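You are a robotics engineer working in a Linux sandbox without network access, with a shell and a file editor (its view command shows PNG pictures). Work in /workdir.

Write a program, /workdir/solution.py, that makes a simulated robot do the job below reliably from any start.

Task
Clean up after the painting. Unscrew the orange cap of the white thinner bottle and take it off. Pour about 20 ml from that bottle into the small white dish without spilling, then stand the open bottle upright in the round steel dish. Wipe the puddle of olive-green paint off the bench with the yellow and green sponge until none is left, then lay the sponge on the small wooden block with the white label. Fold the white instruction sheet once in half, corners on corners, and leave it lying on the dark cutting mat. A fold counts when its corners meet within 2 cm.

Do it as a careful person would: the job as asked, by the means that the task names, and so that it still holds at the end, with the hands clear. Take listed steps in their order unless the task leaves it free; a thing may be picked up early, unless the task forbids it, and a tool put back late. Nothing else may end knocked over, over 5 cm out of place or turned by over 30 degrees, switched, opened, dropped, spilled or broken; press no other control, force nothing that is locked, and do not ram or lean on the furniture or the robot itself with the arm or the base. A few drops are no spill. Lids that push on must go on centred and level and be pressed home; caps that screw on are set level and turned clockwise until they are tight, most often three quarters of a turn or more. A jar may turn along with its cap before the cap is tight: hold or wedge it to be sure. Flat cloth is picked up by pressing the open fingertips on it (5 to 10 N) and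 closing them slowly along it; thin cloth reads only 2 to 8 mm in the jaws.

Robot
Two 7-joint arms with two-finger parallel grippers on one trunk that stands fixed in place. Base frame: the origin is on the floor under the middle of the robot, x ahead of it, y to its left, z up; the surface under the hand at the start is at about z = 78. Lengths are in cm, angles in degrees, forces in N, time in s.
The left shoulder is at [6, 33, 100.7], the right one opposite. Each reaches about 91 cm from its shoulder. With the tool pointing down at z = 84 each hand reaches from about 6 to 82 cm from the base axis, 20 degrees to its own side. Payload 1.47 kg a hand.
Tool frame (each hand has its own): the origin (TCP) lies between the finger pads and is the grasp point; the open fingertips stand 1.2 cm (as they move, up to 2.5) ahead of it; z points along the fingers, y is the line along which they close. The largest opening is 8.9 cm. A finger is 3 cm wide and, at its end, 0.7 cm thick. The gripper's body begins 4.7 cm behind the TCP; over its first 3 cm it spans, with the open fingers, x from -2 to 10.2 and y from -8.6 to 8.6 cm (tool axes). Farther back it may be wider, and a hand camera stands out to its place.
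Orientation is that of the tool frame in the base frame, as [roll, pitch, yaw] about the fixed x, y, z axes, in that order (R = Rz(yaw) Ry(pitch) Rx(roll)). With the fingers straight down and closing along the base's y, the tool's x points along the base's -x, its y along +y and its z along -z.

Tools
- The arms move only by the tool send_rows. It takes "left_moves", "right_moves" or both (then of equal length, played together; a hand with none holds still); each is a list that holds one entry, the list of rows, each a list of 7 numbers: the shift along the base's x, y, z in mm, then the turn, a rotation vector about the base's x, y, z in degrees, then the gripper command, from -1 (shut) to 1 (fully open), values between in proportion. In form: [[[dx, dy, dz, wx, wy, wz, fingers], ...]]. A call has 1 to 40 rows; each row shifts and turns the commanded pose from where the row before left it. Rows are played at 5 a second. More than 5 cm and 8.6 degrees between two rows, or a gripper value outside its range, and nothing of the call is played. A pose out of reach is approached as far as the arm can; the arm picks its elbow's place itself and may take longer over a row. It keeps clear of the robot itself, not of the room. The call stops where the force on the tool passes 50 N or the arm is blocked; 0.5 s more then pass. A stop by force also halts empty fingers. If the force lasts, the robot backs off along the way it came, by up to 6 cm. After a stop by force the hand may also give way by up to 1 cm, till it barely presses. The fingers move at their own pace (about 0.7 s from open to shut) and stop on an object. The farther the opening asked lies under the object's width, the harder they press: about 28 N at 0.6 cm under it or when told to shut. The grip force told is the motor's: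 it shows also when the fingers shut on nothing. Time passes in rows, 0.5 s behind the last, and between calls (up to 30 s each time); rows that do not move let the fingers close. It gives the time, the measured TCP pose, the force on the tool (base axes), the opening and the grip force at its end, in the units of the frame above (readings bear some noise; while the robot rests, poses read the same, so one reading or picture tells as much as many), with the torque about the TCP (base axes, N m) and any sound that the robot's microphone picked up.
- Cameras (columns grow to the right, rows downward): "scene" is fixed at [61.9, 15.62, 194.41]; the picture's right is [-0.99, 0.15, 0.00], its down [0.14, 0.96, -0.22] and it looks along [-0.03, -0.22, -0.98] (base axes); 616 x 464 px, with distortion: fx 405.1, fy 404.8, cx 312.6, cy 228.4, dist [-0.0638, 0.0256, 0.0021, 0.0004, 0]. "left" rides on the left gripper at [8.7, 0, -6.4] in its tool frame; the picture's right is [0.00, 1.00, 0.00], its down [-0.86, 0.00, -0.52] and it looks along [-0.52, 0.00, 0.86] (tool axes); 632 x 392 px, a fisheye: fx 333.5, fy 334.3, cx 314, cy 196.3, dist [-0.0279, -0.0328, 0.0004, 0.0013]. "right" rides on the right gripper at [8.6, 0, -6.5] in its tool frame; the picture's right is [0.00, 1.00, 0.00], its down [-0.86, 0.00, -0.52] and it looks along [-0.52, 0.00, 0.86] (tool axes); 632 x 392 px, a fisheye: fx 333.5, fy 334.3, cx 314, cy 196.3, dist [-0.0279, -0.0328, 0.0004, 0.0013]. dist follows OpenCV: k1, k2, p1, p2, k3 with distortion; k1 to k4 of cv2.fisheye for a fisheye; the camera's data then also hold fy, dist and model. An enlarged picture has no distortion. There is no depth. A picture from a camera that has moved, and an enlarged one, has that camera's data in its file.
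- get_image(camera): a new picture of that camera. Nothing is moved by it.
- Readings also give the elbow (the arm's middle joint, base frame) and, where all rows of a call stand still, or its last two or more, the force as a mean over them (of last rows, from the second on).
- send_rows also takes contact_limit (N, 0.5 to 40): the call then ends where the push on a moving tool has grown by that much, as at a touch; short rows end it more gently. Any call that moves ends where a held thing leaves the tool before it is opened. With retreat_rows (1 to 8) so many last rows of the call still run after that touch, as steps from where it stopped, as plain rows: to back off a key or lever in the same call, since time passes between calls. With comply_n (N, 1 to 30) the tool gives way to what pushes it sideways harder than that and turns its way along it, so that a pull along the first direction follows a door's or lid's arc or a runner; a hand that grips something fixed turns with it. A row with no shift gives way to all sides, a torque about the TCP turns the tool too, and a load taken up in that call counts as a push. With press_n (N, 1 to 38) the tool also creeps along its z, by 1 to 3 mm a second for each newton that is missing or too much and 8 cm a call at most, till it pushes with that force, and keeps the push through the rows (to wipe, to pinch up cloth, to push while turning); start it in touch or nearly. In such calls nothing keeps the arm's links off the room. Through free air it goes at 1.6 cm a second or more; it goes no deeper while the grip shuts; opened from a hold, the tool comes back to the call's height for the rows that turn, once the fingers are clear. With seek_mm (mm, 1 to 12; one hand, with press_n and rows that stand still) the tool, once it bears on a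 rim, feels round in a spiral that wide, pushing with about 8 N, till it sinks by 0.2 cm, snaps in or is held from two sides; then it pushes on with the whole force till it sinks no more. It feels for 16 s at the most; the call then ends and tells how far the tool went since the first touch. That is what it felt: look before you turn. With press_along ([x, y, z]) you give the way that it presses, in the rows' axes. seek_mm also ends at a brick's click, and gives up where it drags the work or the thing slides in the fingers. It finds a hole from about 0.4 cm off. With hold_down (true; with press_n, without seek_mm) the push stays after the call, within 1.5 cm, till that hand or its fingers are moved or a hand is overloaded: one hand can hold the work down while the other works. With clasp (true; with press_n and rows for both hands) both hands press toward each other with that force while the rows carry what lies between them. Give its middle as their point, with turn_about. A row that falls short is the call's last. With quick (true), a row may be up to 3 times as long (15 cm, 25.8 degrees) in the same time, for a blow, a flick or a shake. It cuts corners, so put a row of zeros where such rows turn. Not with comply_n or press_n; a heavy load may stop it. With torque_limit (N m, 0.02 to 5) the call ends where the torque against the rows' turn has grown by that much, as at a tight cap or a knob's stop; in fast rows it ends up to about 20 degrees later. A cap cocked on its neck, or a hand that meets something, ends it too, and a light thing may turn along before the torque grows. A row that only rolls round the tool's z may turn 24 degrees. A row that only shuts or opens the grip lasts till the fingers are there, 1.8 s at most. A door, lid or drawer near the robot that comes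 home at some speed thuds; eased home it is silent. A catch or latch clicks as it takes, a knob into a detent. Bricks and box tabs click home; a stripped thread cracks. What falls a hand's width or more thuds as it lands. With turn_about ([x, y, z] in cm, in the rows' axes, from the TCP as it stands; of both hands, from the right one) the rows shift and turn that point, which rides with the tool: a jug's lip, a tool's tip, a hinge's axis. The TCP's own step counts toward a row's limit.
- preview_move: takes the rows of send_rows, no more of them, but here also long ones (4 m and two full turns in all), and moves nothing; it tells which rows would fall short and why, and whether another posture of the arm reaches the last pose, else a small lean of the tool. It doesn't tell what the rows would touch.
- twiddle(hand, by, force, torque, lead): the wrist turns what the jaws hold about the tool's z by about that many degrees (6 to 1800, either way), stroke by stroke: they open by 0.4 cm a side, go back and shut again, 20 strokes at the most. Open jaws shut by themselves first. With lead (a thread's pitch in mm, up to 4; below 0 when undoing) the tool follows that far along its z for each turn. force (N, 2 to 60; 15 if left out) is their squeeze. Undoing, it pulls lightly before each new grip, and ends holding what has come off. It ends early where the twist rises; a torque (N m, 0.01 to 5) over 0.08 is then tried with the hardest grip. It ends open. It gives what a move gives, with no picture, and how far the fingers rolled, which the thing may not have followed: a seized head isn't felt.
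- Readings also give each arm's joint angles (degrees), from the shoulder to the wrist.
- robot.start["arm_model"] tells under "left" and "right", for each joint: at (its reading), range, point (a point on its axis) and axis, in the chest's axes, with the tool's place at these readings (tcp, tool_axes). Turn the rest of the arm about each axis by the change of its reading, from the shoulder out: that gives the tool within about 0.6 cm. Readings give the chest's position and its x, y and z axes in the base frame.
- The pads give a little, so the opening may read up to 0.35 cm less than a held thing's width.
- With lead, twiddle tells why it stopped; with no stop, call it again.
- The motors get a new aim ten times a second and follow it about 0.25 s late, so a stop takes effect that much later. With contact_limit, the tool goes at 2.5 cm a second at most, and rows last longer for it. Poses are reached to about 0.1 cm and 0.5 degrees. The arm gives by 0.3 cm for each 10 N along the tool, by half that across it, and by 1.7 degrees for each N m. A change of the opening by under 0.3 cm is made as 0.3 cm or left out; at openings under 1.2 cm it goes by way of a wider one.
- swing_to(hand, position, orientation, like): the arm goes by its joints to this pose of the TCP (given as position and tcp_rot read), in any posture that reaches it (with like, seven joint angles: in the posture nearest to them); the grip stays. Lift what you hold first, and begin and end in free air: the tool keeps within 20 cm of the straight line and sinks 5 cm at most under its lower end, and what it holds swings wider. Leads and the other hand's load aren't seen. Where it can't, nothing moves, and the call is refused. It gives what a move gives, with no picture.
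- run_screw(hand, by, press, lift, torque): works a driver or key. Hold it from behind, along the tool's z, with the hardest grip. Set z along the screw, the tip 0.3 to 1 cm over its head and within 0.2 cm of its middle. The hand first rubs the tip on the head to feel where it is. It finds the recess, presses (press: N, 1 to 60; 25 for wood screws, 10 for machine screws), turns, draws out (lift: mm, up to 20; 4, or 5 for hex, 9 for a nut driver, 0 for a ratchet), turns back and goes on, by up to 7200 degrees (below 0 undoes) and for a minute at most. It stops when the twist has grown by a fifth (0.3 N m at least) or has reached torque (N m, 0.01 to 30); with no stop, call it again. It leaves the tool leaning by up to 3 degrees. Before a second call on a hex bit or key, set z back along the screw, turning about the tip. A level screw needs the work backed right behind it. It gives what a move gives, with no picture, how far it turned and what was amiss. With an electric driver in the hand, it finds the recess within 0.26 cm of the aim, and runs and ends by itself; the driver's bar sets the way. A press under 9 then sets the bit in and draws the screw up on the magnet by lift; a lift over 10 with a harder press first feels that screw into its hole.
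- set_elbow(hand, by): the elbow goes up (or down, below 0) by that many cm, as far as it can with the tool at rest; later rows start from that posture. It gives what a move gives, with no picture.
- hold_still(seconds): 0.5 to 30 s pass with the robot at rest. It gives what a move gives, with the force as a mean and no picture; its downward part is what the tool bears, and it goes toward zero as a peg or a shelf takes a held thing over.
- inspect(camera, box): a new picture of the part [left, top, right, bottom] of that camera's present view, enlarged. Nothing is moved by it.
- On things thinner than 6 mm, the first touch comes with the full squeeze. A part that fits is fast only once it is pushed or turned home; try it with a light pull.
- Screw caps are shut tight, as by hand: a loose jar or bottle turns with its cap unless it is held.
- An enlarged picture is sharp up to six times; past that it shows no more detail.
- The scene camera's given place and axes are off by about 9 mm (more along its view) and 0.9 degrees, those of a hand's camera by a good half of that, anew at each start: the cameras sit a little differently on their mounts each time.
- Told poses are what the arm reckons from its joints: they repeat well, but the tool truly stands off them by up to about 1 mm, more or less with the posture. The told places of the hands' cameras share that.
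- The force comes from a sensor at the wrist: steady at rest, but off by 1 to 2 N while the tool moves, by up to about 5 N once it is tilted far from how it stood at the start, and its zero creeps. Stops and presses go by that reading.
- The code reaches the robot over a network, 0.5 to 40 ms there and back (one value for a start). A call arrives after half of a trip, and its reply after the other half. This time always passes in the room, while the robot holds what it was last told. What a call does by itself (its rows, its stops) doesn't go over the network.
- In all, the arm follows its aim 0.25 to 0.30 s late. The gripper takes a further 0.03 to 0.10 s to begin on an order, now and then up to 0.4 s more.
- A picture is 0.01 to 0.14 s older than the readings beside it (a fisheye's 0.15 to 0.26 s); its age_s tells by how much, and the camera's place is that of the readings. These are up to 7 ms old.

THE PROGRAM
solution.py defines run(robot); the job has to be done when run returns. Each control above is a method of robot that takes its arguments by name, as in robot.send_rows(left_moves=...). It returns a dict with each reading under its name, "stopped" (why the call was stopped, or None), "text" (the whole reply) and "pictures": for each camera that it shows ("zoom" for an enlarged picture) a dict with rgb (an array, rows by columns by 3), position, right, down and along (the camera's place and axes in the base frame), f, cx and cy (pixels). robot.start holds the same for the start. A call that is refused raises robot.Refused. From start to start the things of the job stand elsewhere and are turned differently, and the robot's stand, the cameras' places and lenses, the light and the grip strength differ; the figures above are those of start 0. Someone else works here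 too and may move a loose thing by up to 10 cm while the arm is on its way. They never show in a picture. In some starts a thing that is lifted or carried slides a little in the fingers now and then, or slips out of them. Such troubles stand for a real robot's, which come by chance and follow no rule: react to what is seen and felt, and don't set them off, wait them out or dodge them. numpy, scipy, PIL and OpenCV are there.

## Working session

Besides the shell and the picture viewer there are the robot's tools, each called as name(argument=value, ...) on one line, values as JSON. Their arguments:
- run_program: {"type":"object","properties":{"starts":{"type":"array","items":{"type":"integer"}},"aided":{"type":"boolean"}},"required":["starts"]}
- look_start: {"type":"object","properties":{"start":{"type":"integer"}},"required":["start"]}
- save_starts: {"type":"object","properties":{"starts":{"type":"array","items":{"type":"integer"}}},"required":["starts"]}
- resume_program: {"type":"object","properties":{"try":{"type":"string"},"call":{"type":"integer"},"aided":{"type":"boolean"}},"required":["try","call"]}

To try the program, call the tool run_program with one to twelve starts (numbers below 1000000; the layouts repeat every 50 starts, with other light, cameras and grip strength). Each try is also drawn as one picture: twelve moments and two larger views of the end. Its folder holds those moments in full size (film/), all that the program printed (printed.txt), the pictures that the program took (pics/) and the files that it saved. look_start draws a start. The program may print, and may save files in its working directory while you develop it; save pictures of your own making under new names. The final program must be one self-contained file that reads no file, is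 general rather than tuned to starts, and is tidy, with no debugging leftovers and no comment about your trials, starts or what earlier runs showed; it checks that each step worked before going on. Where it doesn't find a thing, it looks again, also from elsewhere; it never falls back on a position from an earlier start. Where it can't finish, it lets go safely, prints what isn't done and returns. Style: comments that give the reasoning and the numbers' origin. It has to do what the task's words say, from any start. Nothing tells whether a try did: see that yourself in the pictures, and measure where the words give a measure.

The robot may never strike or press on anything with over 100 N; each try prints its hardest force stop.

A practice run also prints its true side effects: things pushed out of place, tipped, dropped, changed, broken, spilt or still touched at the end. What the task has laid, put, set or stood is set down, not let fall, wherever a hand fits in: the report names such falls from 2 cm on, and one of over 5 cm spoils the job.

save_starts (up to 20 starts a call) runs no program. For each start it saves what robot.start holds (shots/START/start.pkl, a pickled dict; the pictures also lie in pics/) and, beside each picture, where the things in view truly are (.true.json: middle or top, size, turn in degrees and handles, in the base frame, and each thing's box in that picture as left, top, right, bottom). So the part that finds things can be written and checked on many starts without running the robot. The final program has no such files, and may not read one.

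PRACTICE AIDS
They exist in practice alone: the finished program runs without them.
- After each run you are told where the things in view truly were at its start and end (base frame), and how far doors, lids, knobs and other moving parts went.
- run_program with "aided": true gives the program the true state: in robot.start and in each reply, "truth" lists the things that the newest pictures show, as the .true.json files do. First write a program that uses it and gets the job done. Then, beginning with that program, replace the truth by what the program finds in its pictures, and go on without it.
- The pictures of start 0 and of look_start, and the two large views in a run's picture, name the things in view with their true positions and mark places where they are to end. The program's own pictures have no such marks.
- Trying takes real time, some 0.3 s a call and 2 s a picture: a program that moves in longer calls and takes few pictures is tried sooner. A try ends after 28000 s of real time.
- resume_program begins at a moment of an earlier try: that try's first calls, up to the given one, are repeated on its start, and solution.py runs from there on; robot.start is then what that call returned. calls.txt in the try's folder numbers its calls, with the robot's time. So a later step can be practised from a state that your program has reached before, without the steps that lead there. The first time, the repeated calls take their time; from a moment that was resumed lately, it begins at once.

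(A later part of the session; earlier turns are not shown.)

run_program(starts=[10001,10003,10005,10007,10008,10009,10010,10011,10012,10014,10015,10016])

```text
start 10001: the program ran to its end; ended at 582 s after 300 calls; force stops 0; side effects: none; picture: runs/046_start10001/film.png
truly, at the start (base frame, cm): thinner bottle middle [42.9, -27.0, 83.8], turned 173.0 degrees; white mixing dish middle [32.6, -21.9, 79.1], turned -138.0 degrees; dish top [45.3, 39.7, 79.4], turned 33.0 degrees; sponge middle [30.8, 33.6, 79.6]; wooden display base middle [33.2, -34.9, 78.9], turned 180.0 degrees; instruction sheet middle [65.7, -2.5, 78.3], its own corners [[50.2, 6.8, 78.0], [51.7, -13.9, 78.0], [81.1, -11.8, 78.3], [79.6, 8.9, 78.4]], 100% lying open; cutting mat top [75.3, -1.2, 78.3], turned -90.0 degrees; thinner cap middle [42.9, -27.0, 89.2], turned 173.0 degrees; timer dial middle [57.5, -38.5, 82.8], turned to 0.0 degrees (shut 0.0, open 355.0); kitchen timer middle [57.5, -38.5, 79.7], turned -90.0 degrees; black computer mouse middle [63.0, -26.9, 80.1], turned -87.0 degrees; right mouse button middle [65.6, -28.5, 81.0], turned to -0.0 degrees (shut 0.0, open 2.0); left mouse button middle [65.3, -25.0, 81.0], turned to -0.0 degrees (shut 0.0, open 2.0); curved black tubing middle [65.0, 13.8, 78.4]; blue sprue nippers middle [75.9, -23.1, 78.7], turned -90.0 degrees; nipper handle middle [75.9, -26.9, 78.7], turned to -0.0 degrees (shut 0.0, open 18.0)
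truly, at the end (base frame, cm): thinner bottle middle [45.1, 39.5, 85.2], turned 80.0 degrees; white mixing dish middle [32.6, -21.9, 79.1], turned -138.0 degrees; dish top [45.3, 39.7, 79.4], turned 33.0 degrees; sponge middle [33.3, -34.9, 81.3]; wooden display base middle [33.2, -34.9, 78.9], turned 180.0 degrees; instruction sheet middle [71.8, -4.7, 78.6], its own corners [[78.2, 6.1, 78.5], [79.5, -14.6, 78.4], [79.6, -14.7, 78.3], [78.4, 6.1, 78.3]], 51% lying open; cutting mat top [75.3, -1.2, 78.3], turned -90.0 degrees; thinner cap middle [36.6, 52.8, 78.7], turned 98.0 degrees; steel parts dish middle [45.3, 39.7, 80.1], turned 33.0 degrees; timer dial middle [57.5, -38.5, 82.8], turned to 0.0 degrees (shut 0.0, open 355.0); wooden stirrer middle [55.7, 55.5, 78.1], turned -88.0 degrees; kitchen timer middle [57.5, -38.5, 79.7], turned -90.0 degrees; yellow paint brush middle [59.2, 54.0, 78.2], turned -96.0 degrees; pencil middle [60.0, -62.5, 78.4], turned -2.0 degrees; tweezer leg middle [53.7, -70.9, 78.4], turned to -0.0 degrees (shut 0.0, open 6.0); steel tweezers middle [54.3, -71.7, 78.4], turned -90.0 degrees
truly, parts that move: timer dial turns from 0 (shut) to 355 (open) degrees: 0 at the start, 0 to 0 on the way, 0 at the end; right mouse button turns from 0 (shut) to 2 (open) degrees: -0 at the start, -0 to -0 on the way, -0 at the end; left mouse button turns from 0 (shut) to 2 (open) degrees: -0 at the start, -0 to -0 on the way, -0 at the end; nipper handle turns from 0 (shut) to 18 (open) degrees: -0 at the start, -0 to -0 on the way, -0 at the end; lamp head turns from -25 (shut) to 45 (open) degrees: 0 at the start, 0 to 0 on the way, 0 at the end; scroll wheel turns from 0 (shut) to 360 (open) degrees: 0 at the start, 0 to 0 on the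 way, 0 at the end; tweezer leg turns from 0 (shut) to 6 (open) degrees: -0 at the start, -0 to -0 on the way, -0 at the end
The job is done.

start 10003: the program ran to its end; ended at 482 s after 262 calls; force stops 0; side effects: none; picture: runs/046_start10003/film.png
truly, at the start (base frame, cm): thinner bottle middle [42.1, -16.5, 83.8], turned 103.0 degrees; white mixing dish middle [32.4, -26.8, 79.1], turned 88.0 degrees; dish top [40.2, 48.5, 79.4], turned 20.0 degrees; sponge middle [44.1, 17.4, 79.6]; wooden display base middle [35.6, -43.0, 78.9], turned -57.0 degrees; instruction sheet middle [65.7, 2.5, 78.3], its own corners [[50.2, 11.8, 78.0], [51.7, -8.9, 78.0], [81.1, -6.8, 78.3], [79.6, 13.9, 78.4]], 100% lying open; cutting mat top [75.3, 3.8, 78.3], turned -90.0 degrees; thinner cap middle [42.1, -16.5, 89.2], turned 103.0 degrees; timer dial middle [57.5, -33.5, 82.8], turned to 0.0 degrees (shut 0.0, open 355.0); kitchen timer middle [57.5, -33.5, 79.7], turned -90.0 degrees; black computer mouse middle [63.0, -21.9, 80.1], turned -87.0 degrees; right mouse button middle [65.6, -23.5, 81.0], turned to -0.0 degrees (shut 0.0, open 2.0); left mouse button middle [65.3, -20.0, 81.0], turned to -0.0 degrees (shut 0.0, open 2.0); curved black tubing middle [65.0, 18.8, 78.4]; nipper handle middle [75.9, -21.9, 78.7], turned to -0.0 degrees (shut 0.0, open 18.0); pencil middle [60.0, -57.5, 78.4], turned -2.0 degrees
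truly, at the end (base frame, cm): thinner bottle middle [39.6, 48.6, 85.2], turned 11.0 degrees; white mixing dish middle [32.4, -26.8, 79.1], turned 88.0 degrees; dish top [40.2, 48.5, 79.4], turned 20.0 degrees; sponge middle [35.5, -43.1, 81.3]; wooden display base middle [35.6, -43.0, 78.9], turned -57.0 degrees; instruction sheet middle [72.0, 0.4, 78.7], its own corners [[78.1, 11.3, 78.7], [79.9, -9.4, 78.4], [80.0, -9.4, 78.3], [78.2, 11.3, 78.4]], 52% lying open; cutting mat top [75.3, 3.8, 78.3], turned -90.0 degrees; steel parts dish middle [40.2, 48.5, 80.1], turned 20.0 degrees; thinner cap middle [40.1, 35.1, 78.7], turned -21.0 degrees; timer dial middle [57.5, -33.5, 82.8], turned to 0.0 degrees (shut 0.0, open 355.0); wooden stirrer middle [55.7, 60.5, 78.1], turned -88.0 degrees; tweezer leg middle [53.7, -65.9, 78.4], turned to -0.0 degrees (shut 0.0, open 6.0); steel tweezers middle [54.3, -66.7, 78.4], turned -90.0 degrees; pencil middle [60.0, -57.5, 78.4], turned -2.0 degrees; yellow paint brush middle [59.2, 59.0, 78.2], turned -96.0 degrees; kitchen timer middle [57.5, -33.5, 79.7], turned -90.0 degrees
truly, parts that move: timer dial turns from 0 (shut) to 355 (open) degrees: 0 at the start, 0 to 0 on the way, 0 at the end; right mouse button turns from 0 (shut) to 2 (open) degrees: -0 at the start, -0 to -0 on the way, -0 at the end; left mouse button turns from 0 (shut) to 2 (open) degrees: -0 at the start, -0 to -0 on the way, -0 at the end; nipper handle turns from 0 (shut) to 18 (open) degrees: -0 at the start, -0 to -0 on the way, -0 at the end; lamp head turns from -25 (shut) to 45 (open) degrees: 0 at the start, 0 to 0 on the way, 0 at the end; scroll wheel turns from 0 (shut) to 360 (open) degrees: 0 at the start, 0 to 0 on the way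, 0 at the end; tweezer leg turns from 0 (shut) to 6 (open) degrees: -0 at the start, -0 to -0 on the way, -0 at the end
The job is done.

start 10005: the program ran to its end; ended at 589 s after 310 calls; force stops 0; side effects: none; picture: runs/046_start10005/film.png
truly, at the start (base frame, cm): thinner bottle middle [27.8, -22.7, 83.8], turned 92.0 degrees; white mixing dish middle [36.0, -1.1, 79.1], turned 173.0 degrees; dish top [31.8, 30.0, 79.4], turned 130.0 degrees; sponge middle [39.1, 43.1, 79.6]; wooden display base middle [32.7, -37.3, 78.9], turned 39.0 degrees; instruction sheet middle [65.7, 7.5, 78.3], its own corners [[50.2, 16.8, 78.0], [51.7, -3.9, 78.0], [81.1, -1.8, 78.3], [79.7, 18.9, 78.4]], 100% lying open; cutting mat top [75.3, 8.8, 78.3], turned -90.0 degrees; thinner cap middle [27.8, -22.7, 89.2], turned 92.0 degrees; timer dial middle [57.5, -28.5, 82.8], turned to 0.0 degrees (shut 0.0, open 355.0); kitchen timer middle [57.5, -28.5, 79.7], turned -90.0 degrees; black computer mouse middle [63.0, -16.9, 80.1], turned -87.0 degrees; left mouse button middle [65.3, -15.0, 81.0], turned to -0.0 degrees (shut 0.0, open 2.0); right mouse button middle [65.6, -18.5, 81.0], turned to -0.0 degrees (shut 0.0, open 2.0); steel parts dish middle [31.8, 30.0, 80.1], turned 130.0 degrees; blue sprue nippers middle [75.9, -13.1, 78.7], turned -90.0 degrees; nipper handle middle [75.9, -16.9, 78.7], turned to -0.0 degrees (shut 0.0, open 18.0)
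truly, at the end (base frame, cm): thinner bottle middle [31.5, 30.1, 85.2], turned -35.0 degrees; white mixing dish middle [36.0, -1.1, 79.1], turned 173.0 degrees; sponge middle [32.6, -37.2, 81.3]; wooden display base middle [32.7, -37.3, 78.9], turned 39.0 degrees; instruction sheet middle [72.0, 5.2, 78.7], its own corners [[78.3, 15.9, 78.6], [79.6, -4.8, 78.4], [79.8, -4.8, 78.3], [78.6, 16.0, 78.4]], 52% lying open; cutting mat top [75.3, 8.8, 78.3], turned -90.0 degrees; thinner cap middle [52.5, 45.3, 78.7], turned -12.0 degrees; steel parts dish middle [31.8, 30.0, 80.1], turned 130.0 degrees; tweezer leg middle [53.7, -60.9, 78.4], turned to -0.0 degrees (shut 0.0, open 6.0); steel tweezers middle [54.3, -61.7, 78.4], turned -90.0 degrees; pencil middle [60.0, -52.5, 78.4], turned -2.0 degrees; wooden stirrer middle [55.7, 65.5, 78.1], turned -88.0 degrees; timer dial middle [57.5, -28.5, 82.8], turned to 0.0 degrees (shut 0.0, open 355.0); lamp head middle [74.0, 51.8, 117.3], turned to 0.0 degrees (shut -25.0, open 45.0); yellow paint brush middle [59.2, 64.0, 78.2], turned -96.0 degrees; kitchen timer middle [57.5, -28.5, 79.7], turned -90.0 degrees
truly, parts that move: timer dial turns from 0 (shut) to 355 (open) degrees: 0 at the start, 0 to 0 on the way, 0 at the end; left mouse button turns from 0 (shut) to 2 (open) degrees: -0 at the start, -0 to -0 on the way, -0 at the end; right mouse button turns from 0 (shut) to 2 (open) degrees: -0 at the start, -0 to -0 on the way, -0 at the end; nipper handle turns from 0 (shut) to 18 (open) degrees: -0 at the start, -0 to -0 on the way, -0 at the end; lamp head turns from -25 (shut) to 45 (open) degrees: 0 at the start, 0 to 0 on the way, 0 at the end; scroll wheel turns from 0 (shut) to 360 (open) degrees: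 0 at the start, 0 to 0 on the way, 0 at the end; tweezer leg turns from 0 (shut) to 6 (open) degrees: -0 at the start, -0 to -0 on the way, -0 at the end
The job is done.

start 10007: the program ran to its end; ended at 514 s after 280 calls; force stops 0; side effects: none; picture: runs/046_start10007/film.png
truly, at the start (base frame, cm): thinner bottle middle [46.7, -12.8, 83.8], turned -21.0 degrees; white mixing dish middle [34.4, -8.8, 79.1], turned -75.0 degrees; dish top [45.3, 27.9, 79.4], turned -88.0 degrees; sponge middle [27.1, 33.3, 79.6]; wooden display base middle [33.9, -24.2, 78.9], turned -65.0 degrees; instruction sheet middle [65.7, 2.5, 78.3], its own corners [[50.2, 11.8, 78.0], [51.7, -8.9, 78.0], [81.1, -6.8, 78.3], [79.6, 13.9, 78.4]], 100% lying open; cutting mat top [75.3, 3.8, 78.3], turned -90.0 degrees; thinner cap middle [46.7, -12.8, 89.2], turned -21.0 degrees; steel parts dish middle [45.3, 27.9, 80.1], turned -88.0 degrees; timer dial middle [57.5, -33.5, 82.8], turned to 0.0 degrees (shut 0.0, open 355.0); curved black tubing middle [65.0, 18.8, 78.4]; black computer mouse middle [63.0, -21.9, 80.1], turned -87.0 degrees; left mouse button middle [65.3, -20.0, 81.0], turned to -0.0 degrees (shut 0.0, open 2.0); kitchen timer middle [57.5, -33.5, 79.7], turned -90.0 degrees; right mouse button middle [65.6, -23.5, 81.0], turned to -0.0 degrees (shut 0.0, open 2.0); scroll wheel middle [66.2, -21.8, 80.2], turned to 0.0 degrees (shut 0.0, open 360.0)
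truly, at the end (base frame, cm): thinner bottle middle [44.9, 28.0, 85.2], turned -148.0 degrees; white mixing dish middle [34.4, -8.8, 79.1], turned -75.0 degrees; sponge middle [33.8, -24.2, 81.3]; wooden display base middle [33.9, -24.2, 78.9], turned -65.0 degrees; instruction sheet middle [71.9, 0.4, 78.6], its own corners [[78.3, 11.3, 78.5], [79.7, -9.4, 78.4], [79.9, -9.4, 78.3], [78.3, 11.4, 78.4]], 52% lying open; cutting mat top [75.3, 3.8, 78.3], turned -90.0 degrees; thinner cap middle [39.8, 44.8, 78.7], turned -127.0 degrees; steel parts dish middle [45.3, 27.9, 80.1], turned -88.0 degrees; timer dial middle [57.5, -33.5, 82.8], turned to 0.0 degrees (shut 0.0, open 355.0); wooden stirrer middle [55.7, 60.5, 78.1], turned -88.0 degrees; tweezer leg middle [53.7, -65.9, 78.4], turned to -0.0 degrees (shut 0.0, open 6.0); steel tweezers middle [54.3, -66.7, 78.4], turned -90.0 degrees; pencil middle [60.0, -57.5, 78.4], turned -2.0 degrees; yellow paint brush middle [59.2, 59.0, 78.2], turned -96.0 degrees; kitchen timer middle [57.5, -33.5, 79.7], turned -90.0 degrees; blue paint brush middle [63.1, 61.5, 78.3], turned -85.0 degrees
truly, parts that move: timer dial turns from 0 (shut) to 355 (open) degrees: 0 at the start, 0 to 0 on the way, 0 at the end; left mouse button turns from 0 (shut) to 2 (open) degrees: -0 at the start, -0 to -0 on the way, -0 at the end; right mouse button turns from 0 (shut) to 2 (open) degrees: -0 at the start, -0 to -0 on the way, -0 at the end; scroll wheel turns from 0 (shut) to 360 (open) degrees: 0 at the start, 0 to 0 on the way, 0 at the end; tweezer leg turns from 0 (shut) to 6 (open) degrees: -0 at the start, -0 to -0 on the way, -0 at the end; nipper handle turns from 0 (shut) to 18 (open) degrees: -0 at the start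, -0 to -0 on the way, -0 at the end
The job is done.

start 10008: the program ran to its end; ended at 528 s after 269 calls; force stops 0; side effects: none; picture: runs/046_start10008/film.png
truly, at the start (base frame, cm): thinner bottle middle [42.2, -21.5, 83.8], turned 107.0 degrees; white mixing dish middle [26.6, -2.2, 79.1], turned -116.0 degrees; dish top [43.6, 46.4, 79.4], turned 150.0 degrees; sponge middle [27.2, 19.8, 79.6]; wooden display base middle [40.6, -3.0, 78.9], turned -106.0 degrees; instruction sheet middle [65.7, 7.5, 78.3], its own corners [[50.2, 16.8, 78.0], [51.7, -3.9, 78.0], [81.1, -1.8, 78.3], [79.7, 18.9, 78.4]], 100% lying open; cutting mat top [75.3, 8.8, 78.3], turned -90.0 degrees; thinner cap middle [42.2, -21.5, 89.2], turned 107.0 degrees; timer dial middle [57.5, -28.5, 82.8], turned to 0.0 degrees (shut 0.0, open 355.0); kitchen timer middle [57.5, -28.5, 79.7], turned -90.0 degrees; black computer mouse middle [63.0, -16.9, 80.1], turned -87.0 degrees; steel parts dish middle [43.6, 46.4, 80.1], turned 150.0 degrees; left mouse button middle [65.3, -15.0, 81.0], turned to -0.0 degrees (shut 0.0, open 2.0); right mouse button middle [65.6, -18.5, 81.0], turned to -0.0 degrees (shut 0.0, open 2.0); curved black tubing middle [65.0, 23.8, 78.4]
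truly, at the end (base frame, cm): thinner bottle middle [43.0, 46.5, 85.2], turned 10.0 degrees; white mixing dish middle [26.6, -2.2, 79.1], turned -116.0 degrees; dish top [43.6, 46.4, 79.4], turned 150.0 degrees; sponge middle [40.7, -3.1, 81.3]; wooden display base middle [40.6, -3.0, 78.9], turned -106.0 degrees; instruction sheet middle [72.0, 5.2, 78.6], its own corners [[78.3, 16.1, 78.5], [79.8, -4.6, 78.4], [79.8, -4.7, 78.3], [78.4, 16.1, 78.3]], 51% lying open; cutting mat top [75.3, 8.8, 78.3], turned -90.0 degrees; steel parts dish middle [43.6, 46.4, 80.1], turned 150.0 degrees; thinner cap middle [33.1, 38.0, 78.7], turned 5.0 degrees; tweezer leg middle [53.7, -60.9, 78.4], turned to -0.0 degrees (shut 0.0, open 6.0); steel tweezers middle [54.3, -61.7, 78.4], turned -90.0 degrees; pencil middle [60.0, -52.5, 78.4], turned -2.0 degrees; wooden stirrer middle [55.7, 65.5, 78.1], turned -88.0 degrees; timer dial middle [57.5, -28.5, 82.8], turned to 0.0 degrees (shut 0.0, open 355.0); yellow paint brush middle [59.2, 64.0, 78.2], turned -96.0 degrees; kitchen timer middle [57.5, -28.5, 79.7], turned -90.0 degrees
truly, parts that move: timer dial turns from 0 (shut) to 355 (open) degrees: 0 at the start, 0 to 0 on the way, 0 at the end; left mouse button turns from 0 (shut) to 2 (open) degrees: -0 at the start, -0 to -0 on the way, -0 at the end; right mouse button turns from 0 (shut) to 2 (open) degrees: -0 at the start, -0 to -0 on the way, -0 at the end; scroll wheel turns from 0 (shut) to 360 (open) degrees: 0 at the start, 0 to 0 on the way, 0 at the end; tweezer leg turns from 0 (shut) to 6 (open) degrees: -0 at the start, -0 to -0 on the way, -0 at the end; nipper handle turns from 0 (shut) to 18 (open) degrees: -0 at the start, -0 to -0 on the way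, -0 at the end
The job is done.

start 10009: the program ran to its end; ended at 660 s after 334 calls; force stops 0; side effects: none; picture: runs/046_start10009/film.png
truly, at the start (base frame, cm): thinner bottle middle [46.7, -39.6, 83.8], turned -74.0 degrees; white mixing dish middle [47.3, -19.6, 79.1], turned 164.0 degrees; dish top [37.8, 14.2, 79.4], turned -175.0 degrees; sponge middle [25.4, 32.1, 79.6]; wooden display base middle [28.9, -46.2, 78.9], turned -73.0 degrees; instruction sheet middle [65.7, -2.5, 78.3], its own corners [[50.2, 6.8, 78.0], [51.7, -13.9, 78.0], [81.1, -11.8, 78.3], [79.6, 8.9, 78.4]], 100% lying open; cutting mat top [75.3, -1.2, 78.3], turned -90.0 degrees; steel parts dish middle [37.8, 14.2, 80.1], turned -175.0 degrees; curved black tubing middle [65.0, 13.8, 78.4]; thinner cap middle [46.7, -39.6, 89.2], turned -74.0 degrees; tweezer leg middle [53.7, -70.9, 78.4], turned to -0.0 degrees (shut 0.0, open 6.0); steel tweezers middle [54.3, -71.7, 78.4], turned -90.0 degrees; left mouse button middle [65.3, -25.0, 81.0], turned to -0.0 degrees (shut 0.0, open 2.0); narrow sprue middle [69.8, 20.7, 78.7], turned -90.0 degrees; black computer mouse middle [63.0, -26.9, 80.1], turned -87.0 degrees; black rubber tyre middle [78.7, 12.2, 79.0]
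truly, at the end (base frame, cm): thinner bottle middle [37.4, 14.6, 85.2], turned 172.0 degrees; white mixing dish middle [47.3, -19.6, 79.1], turned 164.0 degrees; dish top [37.8, 14.2, 79.4], turned -175.0 degrees; sponge middle [28.9, -46.3, 81.3]; wooden display base middle [28.9, -46.2, 78.9], turned -73.0 degrees; instruction sheet middle [71.9, -4.4, 78.5], its own corners [[78.2, 6.5, 78.5], [79.8, -14.2, 78.7], [79.7, -14.3, 78.3], [78.3, 6.4, 78.4]], 52% lying open; cutting mat top [75.3, -1.2, 78.3], turned -90.0 degrees; thinner cap middle [40.1, 44.7, 78.7], turned -137.0 degrees; timer dial middle [57.5, -38.5, 82.8], turned to 0.0 degrees (shut 0.0, open 355.0); wooden stirrer middle [55.7, 55.5, 78.1], turned -88.0 degrees; kitchen timer middle [57.5, -38.5, 79.7], turned -90.0 degrees; yellow paint brush middle [59.2, 54.0, 78.2], turned -96.0 degrees; pencil middle [60.0, -62.5, 78.4], turned -2.0 degrees; tweezer leg middle [53.7, -70.9, 78.4], turned to -0.0 degrees (shut 0.0, open 6.0); steel tweezers middle [54.3, -71.7, 78.4], turned -90.0 degrees; blue paint brush middle [63.1, 56.5, 78.3], turned -85.0 degrees
truly, parts that move: tweezer leg turns from 0 (shut) to 6 (open) degrees: -0 at the start, -0 to -0 on the way, -0 at the end; left mouse button turns from 0 (shut) to 2 (open) degrees: -0 at the start, -0 to -0 on the way, -0 at the end; lamp head turns from -25 (shut) to 45 (open) degrees: 0 at the start, 0 to 0 on the way, 0 at the end; timer dial turns from 0 (shut) to 355 (open) degrees: 0 at the start, 0 to 0 on the way, 0 at the end; right mouse button turns from 0 (shut) to 2 (open) degrees: -0 at the start, -0 to -0 on the way, -0 at the end; scroll wheel turns from 0 (shut) to 360 (open) degrees: 0 at the start, 0 to 0 on the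 way, 0 at the end; nipper handle turns from 0 (shut) to 18 (open) degrees: -0 at the start, -0 to -0 on the way, -0 at the end
The job is done.

start 10010: the program ran to its end; ended at 633 s after 319 calls; force stops 0; side effects: none; picture: runs/046_start10010/film.png
truly, at the start (base frame, cm): thinner bottle middle [33.5, -42.2, 83.8], turned 99.0 degrees; white mixing dish middle [35.0, -9.0, 79.1], turned -1.0 degrees; dish top [37.8, 38.1, 79.4], turned 27.0 degrees; sponge middle [35.6, 10.5, 79.6]; wooden display base middle [32.8, -29.8, 78.9], turned 142.0 degrees; instruction sheet middle [65.7, -2.5, 78.3], its own corners [[50.2, 6.8, 78.0], [51.7, -13.9, 78.0], [81.1, -11.8, 78.3], [79.6, 8.9, 78.4]], 100% lying open; cutting mat top [75.3, -1.2, 78.3], turned -90.0 degrees; thinner cap middle [33.5, -42.2, 89.2], turned 99.0 degrees; narrow sprue middle [69.8, 20.7, 78.7], turned -90.0 degrees; timer dial middle [57.5, -38.5, 82.8], turned to 0.0 degrees (shut 0.0, open 355.0); steel parts dish middle [37.8, 38.1, 80.1], turned 27.0 degrees; kitchen timer middle [57.5, -38.5, 79.7], turned -90.0 degrees; black rubber tyre middle [78.7, 12.2, 79.0]; black computer mouse middle [63.0, -26.9, 80.1], turned -87.0 degrees; right mouse button middle [65.6, -28.5, 81.0], turned to -0.0 degrees (shut 0.0, open 2.0); left mouse button middle [65.3, -25.0, 81.0], turned to -0.0 degrees (shut 0.0, open 2.0)
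truly, at the end (base frame, cm): thinner bottle middle [37.6, 38.1, 85.2], turned 32.0 degrees; white mixing dish middle [35.0, -9.0, 79.1], turned -1.0 degrees; sponge middle [32.9, -30.0, 81.3]; wooden display base middle [32.8, -29.8, 78.9], turned 142.0 degrees; instruction sheet middle [71.8, -4.8, 78.6], its own corners [[77.8, 6.3, 78.4], [79.9, -14.3, 78.4], [80.0, -14.5, 78.3], [78.2, 6.2, 78.3]], 52% lying open; cutting mat top [75.3, -1.2, 78.3], turned -90.0 degrees; thinner cap middle [41.6, 53.0, 78.7], turned 56.0 degrees; steel parts dish middle [37.8, 38.1, 80.1], turned 27.0 degrees; timer dial middle [57.5, -38.5, 82.8], turned to 0.0 degrees (shut 0.0, open 355.0); wooden stirrer middle [55.7, 55.5, 78.1], turned -88.0 degrees; kitchen timer middle [57.5, -38.5, 79.7], turned -90.0 degrees; yellow paint brush middle [59.2, 54.0, 78.2], turned -96.0 degrees; pencil middle [60.0, -62.5, 78.4], turned -2.0 degrees; tweezer leg middle [53.7, -70.9, 78.4], turned to -0.0 degrees (shut 0.0, open 6.0); steel tweezers middle [54.3, -71.7, 78.4], turned -90.0 degrees; lamp head middle [74.0, 41.8, 117.3], turned to 0.0 degrees (shut -25.0, open 45.0)
truly, parts that move: timer dial turns from 0 (shut) to 355 (open) degrees: 0 at the start, 0 to 0 on the way, 0 at the end; right mouse button turns from 0 (shut) to 2 (open) degrees: -0 at the start, -0 to -0 on the way, -0 at the end; left mouse button turns from 0 (shut) to 2 (open) degrees: -0 at the start, -0 to -0 on the way, -0 at the end; lamp head turns from -25 (shut) to 45 (open) degrees: 0 at the start, 0 to 0 on the way, 0 at the end; scroll wheel turns from 0 (shut) to 360 (open) degrees: 0 at the start, 0 to 0 on the way, 0 at the end; tweezer leg turns from 0 (shut) to 6 (open) degrees: -0 at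 the start, -0 to -0 on the way, -0 at the end; nipper handle turns from 0 (shut) to 18 (open) degrees: -0 at the start, -0 to -0 on the way, -0 at the end
The job is done.

start 10011: the program ran to its end; ended at 609 s after 308 calls; force stops 0; side effects: none; picture: runs/046_start10011/film.png
truly, at the start (base frame, cm): thinner bottle middle [44.8, -38.6, 83.8], turned -90.0 degrees; white mixing dish middle [52.3, -21.5, 79.1], turned 158.0 degrees; dish top [43.0, 21.4, 79.4], turned -102.0 degrees; sponge middle [45.5, 41.3, 79.6]; wooden display base middle [34.5, -38.9, 78.9], turned 176.0 degrees; instruction sheet middle [70.7, 2.5, 78.3], its own corners [[55.2, 11.8, 78.0], [56.7, -8.9, 78.0], [86.1, -6.8, 78.3], [84.6, 13.9, 78.4]], 100% lying open; cutting mat top [80.3, 3.8, 78.3], turned -90.0 degrees; thinner cap middle [44.8, -38.6, 89.2], turned -90.0 degrees; steel parts dish middle [43.0, 21.4, 80.1], turned -102.0 degrees; timer dial middle [62.5, -33.5, 82.8], turned to 0.0 degrees (shut 0.0, open 355.0)
truly, at the end (base frame, cm): thinner bottle middle [42.8, 21.4, 85.2], turned -178.0 degrees; white mixing dish middle [52.3, -21.5, 79.1], turned 158.0 degrees; dish top [43.0, 21.4, 79.4], turned -102.0 degrees; sponge middle [34.4, -38.9, 81.3]; wooden display base middle [34.5, -38.9, 78.9], turned 176.0 degrees; instruction sheet middle [74.8, 0.3, 78.6], its own corners [[81.3, 11.0, 78.5], [82.4, -9.7, 78.4], [82.5, -9.7, 78.3], [81.4, 11.1, 78.3]], 52% lying open; cutting mat top [80.3, 3.8, 78.3], turned -90.0 degrees; thinner cap middle [40.0, 54.2, 78.7], turned -130.0 degrees; steel parts dish middle [43.0, 21.4, 80.1], turned -102.0 degrees; wooden stirrer middle [60.7, 60.5, 78.1], turned -88.0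 degrees; timer dial middle [62.5, -33.5, 82.8], turned to 0.0 degrees (shut 0.0, open 355.0); tweezer leg middle [58.7, -65.9, 78.4], turned to -0.0 degrees (shut 0.0, open 6.0); steel tweezers middle [59.3, -66.7, 78.4], turned -90.0 degrees; pencil middle [65.0, -57.5, 78.4], turned -2.0 degrees; kitchen timer middle [62.5, -33.5, 79.7], turned -90.0 degrees; yellow paint brush middle [64.2, 59.1, 78.2], turned -96.0 degrees
truly, parts that move: timer dial turns from 0 (shut) to 355 (open) degrees: 0 at the start, 0 to 0 on the way, 0 at the end; left mouse button turns from 0 (shut) to 2 (open) degrees: -0 at the start, -0 to -0 on the way, -0 at the end; right mouse button turns from 0 (shut) to 2 (open) degrees: -0 at the start, -0 to -0 on the way, -0 at the end; scroll wheel turns from 0 (shut) to 360 (open) degrees: 0 at the start, 0 to 0 on the way, 0 at the end; tweezer leg turns from 0 (shut) to 6 (open) degrees: -0 at the start, -0 to -0 on the way, -0 at the end; lamp head turns from -25 (shut) to 45 (open) degrees: 0 at the start, 0 to 0 on the way, 0 at the end; nipper handle turns from 0 (shut) to 18 (open) degrees: -0 at the start, -0 to -0 on the way, -0 at the end
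The job is done.

start 10012: the program ran to its end; ended at 518 s after 278 calls; force stops 0; side effects: none; picture: runs/046_start10012/film.png
truly, at the start (base frame, cm): thinner bottle middle [46.4, -40.6, 83.8], turned 5.0 degrees; white mixing dish middle [33.2, 1.7, 79.1], turned 176.0 degrees; dish top [53.2, 31.1, 79.4], turned 102.0 degrees; sponge middle [37.4, 23.2, 79.6]; wooden display base middle [35.9, -17.9, 78.9], turned -64.0 degrees; instruction sheet middle [70.7, -2.5, 78.3], its own corners [[55.2, 6.8, 78.0], [56.7, -13.9, 78.0], [86.1, -11.8, 78.3], [84.6, 8.9, 78.4]], 100% lying open; cutting mat top [80.3, -1.2, 78.3], turned -90.0 degrees; thinner cap middle [46.4, -40.6, 89.2], turned 5.0 degrees; steel parts dish middle [53.2, 31.1, 80.1], turned 102.0 degrees; narrow sprue middle [74.8, 20.7, 78.7], turned -90.0 degrees
truly, at the end (base frame, cm): thinner bottle middle [53.0, 31.1, 85.2], turned -72.0 degrees; white mixing dish middle [33.2, 1.7, 79.1], turned 176.0 degrees; dish top [53.2, 31.1, 79.4], turned 102.0 degrees; sponge middle [36.0, -18.1, 81.3]; wooden display base middle [35.9, -17.9, 78.9], turned -64.0 degrees; instruction sheet middle [74.7, -4.5, 78.6], its own corners [[81.2, 6.3, 78.7], [82.5, -14.3, 79.4], [82.4, -14.6, 78.3], [81.4, 6.2, 78.4]], 52% lying open; cutting mat top [80.3, -1.2, 78.3], turned -90.0 degrees; thinner cap middle [40.0, 45.1, 78.7], turned -55.0 degrees; steel parts dish middle [53.2, 31.1, 80.1], turned 102.0 degrees; timer dial middle [62.5, -38.5, 82.8], turned to 0.0 degrees (shut 0.0, open 355.0); wooden stirrer middle [60.7, 55.5, 78.1], turned -88.0 degrees; kitchen timer middle [62.5, -38.5, 79.7], turned -90.0 degrees; yellow paint brush middle [64.2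, 54.0, 78.2], turned -96.0 degrees; tweezer leg middle [58.7, -70.9, 78.4], turned to -0.0 degrees (shut 0.0, open 6.0); steel tweezers middle [59.3, -71.7, 78.4], turned -90.0 degrees; pencil middle [65.0, -62.5, 78.4], turned -2.0 degrees
truly, parts that move: timer dial turns from 0 (shut) to 355 (open) degrees: 0 at the start, 0 to 0 on the way, 0 at the end; lamp head turns from -25 (shut) to 45 (open) degrees: 0 at the start, 0 to 0 on the way, 0 at the end; left mouse button turns from 0 (shut) to 2 (open) degrees: -0 at the start, -0 to -0 on the way, -0 at the end; right mouse button turns from 0 (shut) to 2 (open) degrees: -0 at the start, -0 to -0 on the way, -0 at the end; scroll wheel turns from 0 (shut) to 360 (open) degrees: 0 at the start, 0 to 0 on the way, 0 at the end; tweezer leg turns from 0 (shut) to 6 (open) degrees: -0 at the start, -0 to -0 on the way, -0 at the end; nipper handle turns from 0 (shut) to 18 (open) degrees: -0 at the start, -0 to -0 on the way, -0 at the end
The job is done.

start 10014: the program ran to its end; ended at 549 s after 289 calls; force stops 0; side effects: none; picture: runs/046_start10014/film.png
truly, at the start (base frame, cm): thinner bottle middle [35.9, -47.4, 83.8], turned -171.0 degrees; white mixing dish middle [31.5, -13.2, 79.1], turned -75.0 degrees; dish top [39.0, 38.8, 79.4], turned -84.0 degrees; sponge middle [48.9, 17.9, 79.6]; wooden display base middle [29.1, -32.0, 78.9], turned -141.0 degrees; instruction sheet middle [65.7, -2.5, 78.3], its own corners [[50.2, 6.8, 78.0], [51.7, -13.9, 78.0], [81.1, -11.8, 78.3], [79.6, 8.9, 78.4]], 100% lying open; cutting mat top [75.3, -1.2, 78.3], turned -90.0 degrees; thinner cap middle [35.9, -47.4, 89.2], turned -171.0 degrees; curved black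 tubing middle [65.0, 13.8, 78.4]; narrow sprue middle [69.8, 20.7, 78.7], turned -90.0 degrees; tweezer leg middle [53.7, -70.9, 78.4], turned to -0.0 degrees (shut 0.0, open 6.0); steel tweezers middle [54.3, -71.7, 78.4], turned -90.0 degrees; left mouse button middle [65.3, -25.0, 81.0], turned to -0.0 degrees (shut 0.0, open 2.0); black rubber tyre middle [78.7, 12.2, 79.0]; black computer mouse middle [63.0, -26.9, 80.1], turned -87.0 degrees; right mouse button middle [65.6, -28.5, 81.0], turned to -0.0 degrees (shut 0.0, open 2.0)
truly, at the end (base frame, cm): thinner bottle middle [38.9, 38.6, 85.2], turned 135.0 degrees; white mixing dish middle [31.5, -13.2, 79.1], turned -75.0 degrees; dish top [39.0, 38.8, 79.4], turned -84.0 degrees; sponge middle [29.3, -31.9, 81.3]; wooden display base middle [29.1, -32.0, 78.9], turned -141.0 degrees; instruction sheet middle [72.1, -4.9, 78.7], its own corners [[78.5, 5.9, 78.4], [80.0, -14.8, 79.2], [80.1, -14.6, 78.3], [78.3, 6.1, 78.3]], 52% lying open; cutting mat top [75.3, -1.2, 78.3], turned -90.0 degrees; steel parts dish middle [39.0, 38.8, 80.1], turned -84.0 degrees; thinner cap middle [46.5, 53.5, 78.7], turned 160.0 degrees; timer dial middle [57.5, -38.5, 82.8], turned to 0.0 degrees (shut 0.0, open 355.0); wooden stirrer middle [55.7, 55.5, 78.1], turned -88.0 degrees; kitchen timer middle [57.5, -38.5, 79.7], turned -90.0 degrees; yellow paint brush middle [59.2, 54.0, 78.2], turned -96.0 degrees; pencil middle [60.0, -62.5, 78.4], turned -2.0 degrees; tweezer leg middle [53.7, -70.9, 78.4], turned to -0.0 degrees (shut 0.0, open 6.0); steel tweezers middle [54.3, -71.7, 78.4], turned -90.0 degrees
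truly, parts that move: tweezer leg turns from 0 (shut) to 6 (open) degrees: -0 at the start, -0 to -0 on the way, -0 at the end; left mouse button turns from 0 (shut) to 2 (open) degrees: -0 at the start, -0 to -0 on the way, -0 at the end; right mouse button turns from 0 (shut) to 2 (open) degrees: -0 at the start, -0 to -0 on the way, -0 at the end; lamp head turns from -25 (shut) to 45 (open) degrees: 0 at the start, 0 to 0 on the way, 0 at the end; timer dial turns from 0 (shut) to 355 (open) degrees: 0 at the start, 0 to 0 on the way, 0 at the end; scroll wheel turns from 0 (shut) to 360 (open) degrees: 0 at the start, 0 to 0 on the way, 0 at the end; nipper handle turns from 0 (shut) to 18 (open) degrees: -0 at the start, -0 to -0 on the way, -0 at the end
The job is done.

start 10015: the program ran to its end; ended at 574 s after 298 calls; force stops 0; side effects: none; picture: runs/046_start10015/film.png
truly, at the start (base frame, cm): thinner bottle middle [47.0, -34.1, 83.8], turned -37.0 degrees; white mixing dish middle [32.2, -14.9, 79.1], turned -79.0 degrees; dish top [35.1, 36.5, 79.4], turned -103.0 degrees; sponge middle [30.9, 15.4, 79.6]; wooden display base middle [35.1, -28.8, 78.9], turned -2.0 degrees; instruction sheet middle [65.7, -2.5, 78.3], its own corners [[50.2, 6.8, 78.0], [51.7, -13.9, 78.0], [81.1, -11.8, 78.3], [79.6, 8.9, 78.4]], 100% lying open; cutting mat top [75.3, -1.2, 78.3], turned -90.0 degrees; thinner cap middle [47.0, -34.1, 89.2], turned -37.0 degrees; steel parts dish middle [35.1, 36.5, 80.1], turned -103.0 degrees; timer dial middle [57.5, -38.5, 82.8], turned to 0.0 degrees (shut 0.0, open 355.0)
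truly, at the end (base frame, cm): thinner bottle middle [35.0, 36.4, 85.2], turned -120.0 degrees; white mixing dish middle [32.2, -14.9, 79.1], turned -79.0 degrees; dish top [35.1, 36.5, 79.4], turned -103.0 degrees; sponge middle [35.1, -28.8, 81.3]; wooden display base middle [35.1, -28.8, 78.9], turned -2.0 degrees; instruction sheet middle [71.9, -4.6, 78.7], its own corners [[78.1, 6.4, 78.6], [79.8, -14.4, 78.4], [79.8, -14.4, 78.3], [78.2, 6.3, 78.4]], 52% lying open; cutting mat top [75.3, -1.2, 78.3], turned -90.0 degrees; thinner cap middle [46.1, 47.6, 78.7], turned -112.0 degrees; steel parts dish middle [35.1, 36.5, 80.1], turned -103.0 degrees; timer dial middle [57.5, -38.5, 82.8], turned to 0.0 degrees (shut 0.0, open 355.0); wooden stirrer middle [55.7, 55.5, 78.1], turned -88.0 degrees; kitchen timer middle [57.5, -38.5, 79.7], turned -90.0 degrees; yellow paint brush middle [59.2, 54.0, 78.2], turned -96.0 degrees; pencil middle [60.0, -62.5, 78.4], turned -2.0 degrees; tweezer leg middle [53.7, -70.9, 78.4], turned to -0.0 degrees (shut 0.0, open 6.0); steel tweezers middle [54.3, -71.7, 78.4], turned -90.0 degrees
truly, parts that move: timer dial turns from 0 (shut) to 355 (open) degrees: 0 at the start, 0 to 0 on the way, 0 at the end; lamp head turns from -25 (shut) to 45 (open) degrees: 0 at the start, 0 to 0 on the way, 0 at the end; left mouse button turns from 0 (shut) to 2 (open) degrees: -0 at the start, -0 to -0 on the way, -0 at the end; right mouse button turns from 0 (shut) to 2 (open) degrees: -0 at the start, -0 to -0 on the way, -0 at the end; scroll wheel turns from 0 (shut) to 360 (open) degrees: 0 at the start, 0 to 0 on the way, 0 at the end; tweezer leg turns from 0 (shut) to 6 (open) degrees: -0 at the start, -0 to -0 on the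 way, -0 at the end; nipper handle turns from 0 (shut) to 18 (open) degrees: -0 at the start, -0 to -0 on the way, -0 at the end
The job is done.

start 10016: the program ran to its end; ended at 536 s after 293 calls; force stops 0; side effects: none; picture: runs/046_start10016/film.png
truly, at the start (base frame, cm): thinner bottle middle [26.1, -20.2, 83.8], turned -125.0 degrees; white mixing dish middle [27.1, -4.7, 79.1], turned -45.0 degrees; dish top [46.3, 29.7, 79.4], turned -180.0 degrees; sponge middle [29.8, 34.8, 79.6]; wooden display base middle [35.5, -45.8, 78.9], turned 97.0 degrees; instruction sheet middle [65.7, 2.5, 78.3], its own corners [[50.2, 11.8, 78.0], [51.7, -8.9, 78.0], [81.1, -6.8, 78.3], [79.6, 13.9, 78.4]], 100% lying open; cutting mat top [75.3, 3.8, 78.3], turned -90.0 degrees; thinner cap middle [26.1, -20.2, 89.2], turned -125.0 degrees; timer dial middle [57.5, -33.5, 82.8], turned to 0.0 degrees (shut 0.0, open 355.0); steel parts dish middle [46.3, 29.7, 80.1], turned -180.0 degrees; kitchen timer middle [57.5, -33.5, 79.7], turned -90.0 degrees; black computer mouse middle [63.0, -21.9, 80.1], turned -87.0 degrees; left mouse button middle [65.3, -20.0, 81.0], turned to -0.0 degrees (shut 0.0, open 2.0); right mouse button middle [65.6, -23.5, 81.0], turned to -0.0 degrees (shut 0.0, open 2.0); curved black tubing middle [65.0, 18.8, 78.4]; narrow sprue middle [69.8, 25.7, 78.7], turned -90.0 degrees
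truly, at the end (base frame, cm): thinner bottle middle [45.9, 30.0, 85.2], turned 121.0 degrees; white mixing dish middle [27.1, -4.7, 79.1], turned -45.0 degrees; dish top [46.3, 29.7, 79.4], turned -180.0 degrees; sponge middle [35.5, -45.9, 81.3]; wooden display base middle [35.5, -45.8, 78.9], turned 97.0 degrees; instruction sheet middle [71.8, 0.5, 78.6], its own corners [[78.1, 11.4, 78.5], [79.6, -9.3, 78.4], [79.8, -9.4, 78.3], [78.3, 11.4, 78.4]], 52% lying open; cutting mat top [75.3, 3.8, 78.3], turned -90.0 degrees; thinner cap middle [39.5, 45.0, 78.7], turned 146.0 degrees; steel parts dish middle [46.3, 29.7, 80.1], turned -180.0 degrees; timer dial middle [57.5, -33.5, 82.8], turned to 0.0 degrees (shut 0.0, open 355.0); wooden stirrer middle [55.7, 60.5, 78.1], turned -88.0 degrees; tweezer leg middle [53.7, -65.9, 78.4], turned to -0.0 degrees (shut 0.0, open 6.0); steel tweezers middle [54.3, -66.7, 78.4], turned -90.0 degrees; pencil middle [60.0, -57.5, 78.4], turned -2.0 degrees; yellow paint brush middle [59.2, 59.0, 78.2], turned -96.0 degrees; kitchen timer middle [57.5, -33.5, 79.7], turned -90.0 degrees
truly, parts that move: timer dial turns from 0 (shut) to 355 (open) degrees: 0 at the start, 0 to 0 on the way, 0 at the end; left mouse button turns from 0 (shut) to 2 (open) degrees: -0 at the start, -0 to -0 on the way, -0 at the end; right mouse button turns from 0 (shut) to 2 (open) degrees: -0 at the start, -0 to -0 on the way, -0 at the end; nipper handle turns from 0 (shut) to 18 (open) degrees: -0 at the start, -0 to -0 on the way, -0 at the end; lamp head turns from -25 (shut) to 45 (open) degrees: 0 at the start, 0 to 0 on the way, 0 at the end; scroll wheel turns from 0 (shut) to 360 (open) degrees: 0 at the start, 0 to 0 on the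 way, 0 at the end; tweezer leg turns from 0 (shut) to 6 (open) degrees: -0 at the start, -0 to -0 on the way, -0 at the end
The job is done.
```

```bash
cd /workdir; cp solution.py tmp/solution_046.py; ls runs/046_start10012/pics | tail -n 12 | tr '\n' ' '; ls runs/046_start10012/film; tail -n 45 runs/046_start10012/calls.txt | cut -c1-150
```

```text
258_right.json 258_right.png 260_right.json 260_right.png 262_right.json 262_right.png 264_right.json 264_right.png 266_right.json 266_right.png 312_left.json 312_left.png 00_0s.png
01_33s.png
02_53s.png
03_82s.png
04_129s.png
05_159s.png
06_191s.png
07_239s.png
08_286s.png
09_363s.png
10_428s.png
11_518s.png
234 445.2 s send_rows
235 446.1 s set_elbow
236 448.7 s send_rows
237 451.0 s send_rows
238 451.8 s send_rows
239 453.1 s send_rows
240 456.1 s send_rows
241 457.9 s send_rows
242 459.0 s send_rows
243 460.0 s send_rows
244 462.2 s send_rows
245 463.3 s send_rows
246 464.3 s send_rows
247 467.2 s send_rows
248 468.4 s send_rows
249 469.4 s send_rows
250 470.9 s send_rows
251 472.1 s send_rows
252 473.1 s send_rows
253 474.6 s send_rows
254 475.8 s send_rows
255 476.8 s send_rows
256 478.3 s send_rows
257 479.5 s send_rows
258 480.4 s send_rows
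259 482.0 s send_rows
260 483.2 s send_rows
261 484.1 s send_rows
262 485.7 s send_rows
263 486.9 s send_rows
264 487.8 s send_rows
265 489.4 s send_rows
266 490.6 s send_rows
267 491.5 s send_rows
268 494.5 s send_rows
269 496.0 s send_rows
270 496.8 s send_rows
271 501.4 s send_rows
272 505.2 s swing_to
273 508.6 s send_rows
274 509.0 s get_image
275 514.0 s send_rows
276 515.7 s swing_to
277 516.4 s send_rows
278 518.0 s send_rows
```

View /workdir/runs/046_start10012/film.png

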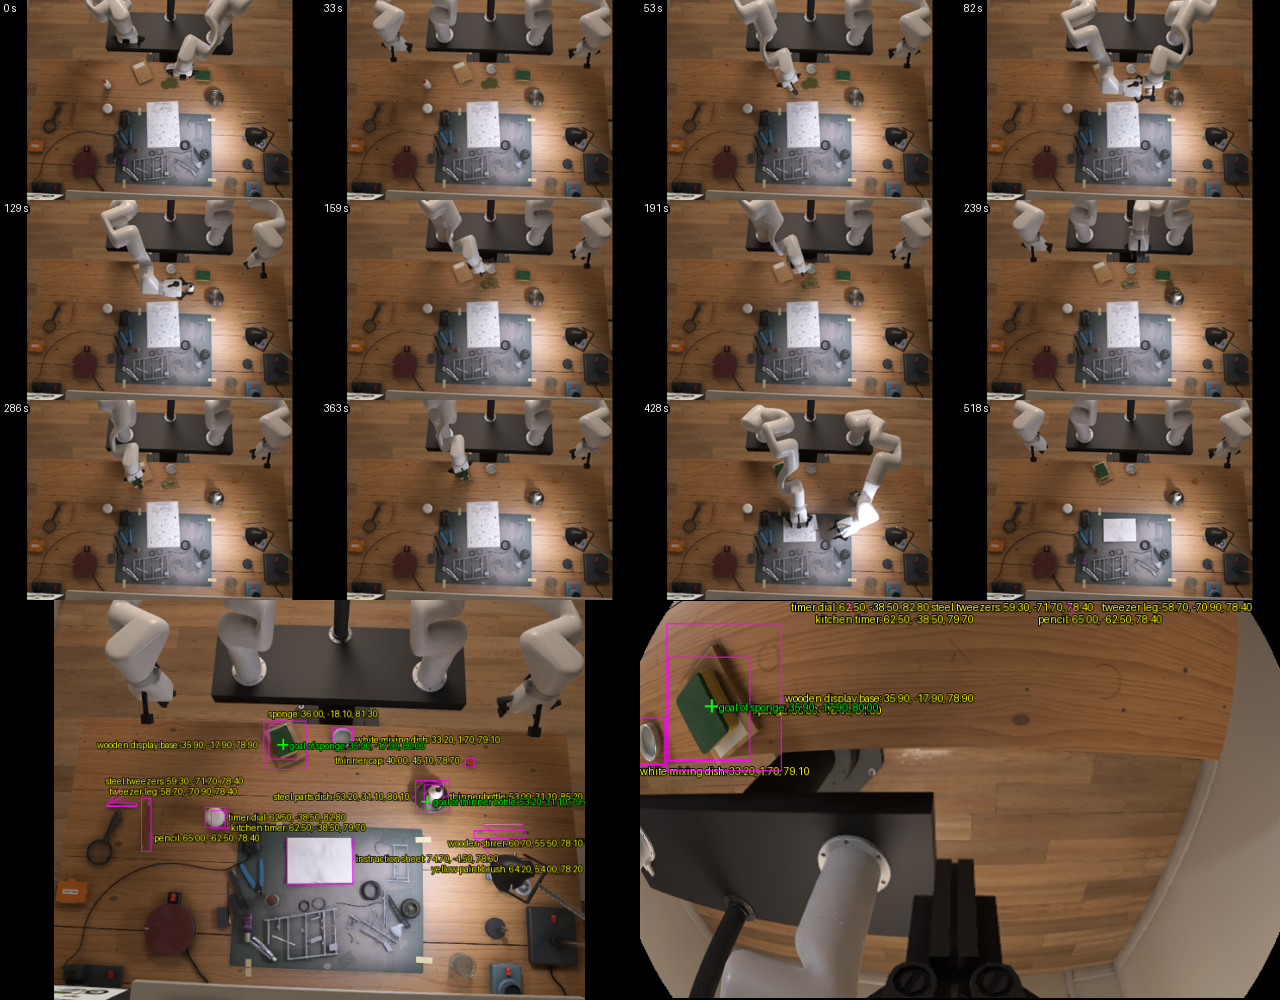

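```bash
cd /workdir; python - <<'EOF'
import cv2,glob,numpy as np
ims=[]
for s in (10012,10014,10001,10009):
    f=sorted(glob.glob(f'runs/046_start{s}/pics/*_left.png'))[-1]; im=cv2.imread(f)[20:300,130:500]
    g=im.astype(np.float32); m=np.percentile(g,90); g=np.clip((g-m*0.75)/(m*0.32)*255,0,255).astype(np.uint8)
    ims.append(cv2.resize(g,None,fx=1.7,fy=1.7,interpolation=cv2.INTER_CUBIC))
cv2.imwrite('tmp/m.png',np.vstack([np.hstack(ims[:2]),np.hstack(ims[2:])]))
EOF
```

```text
(no output)
```

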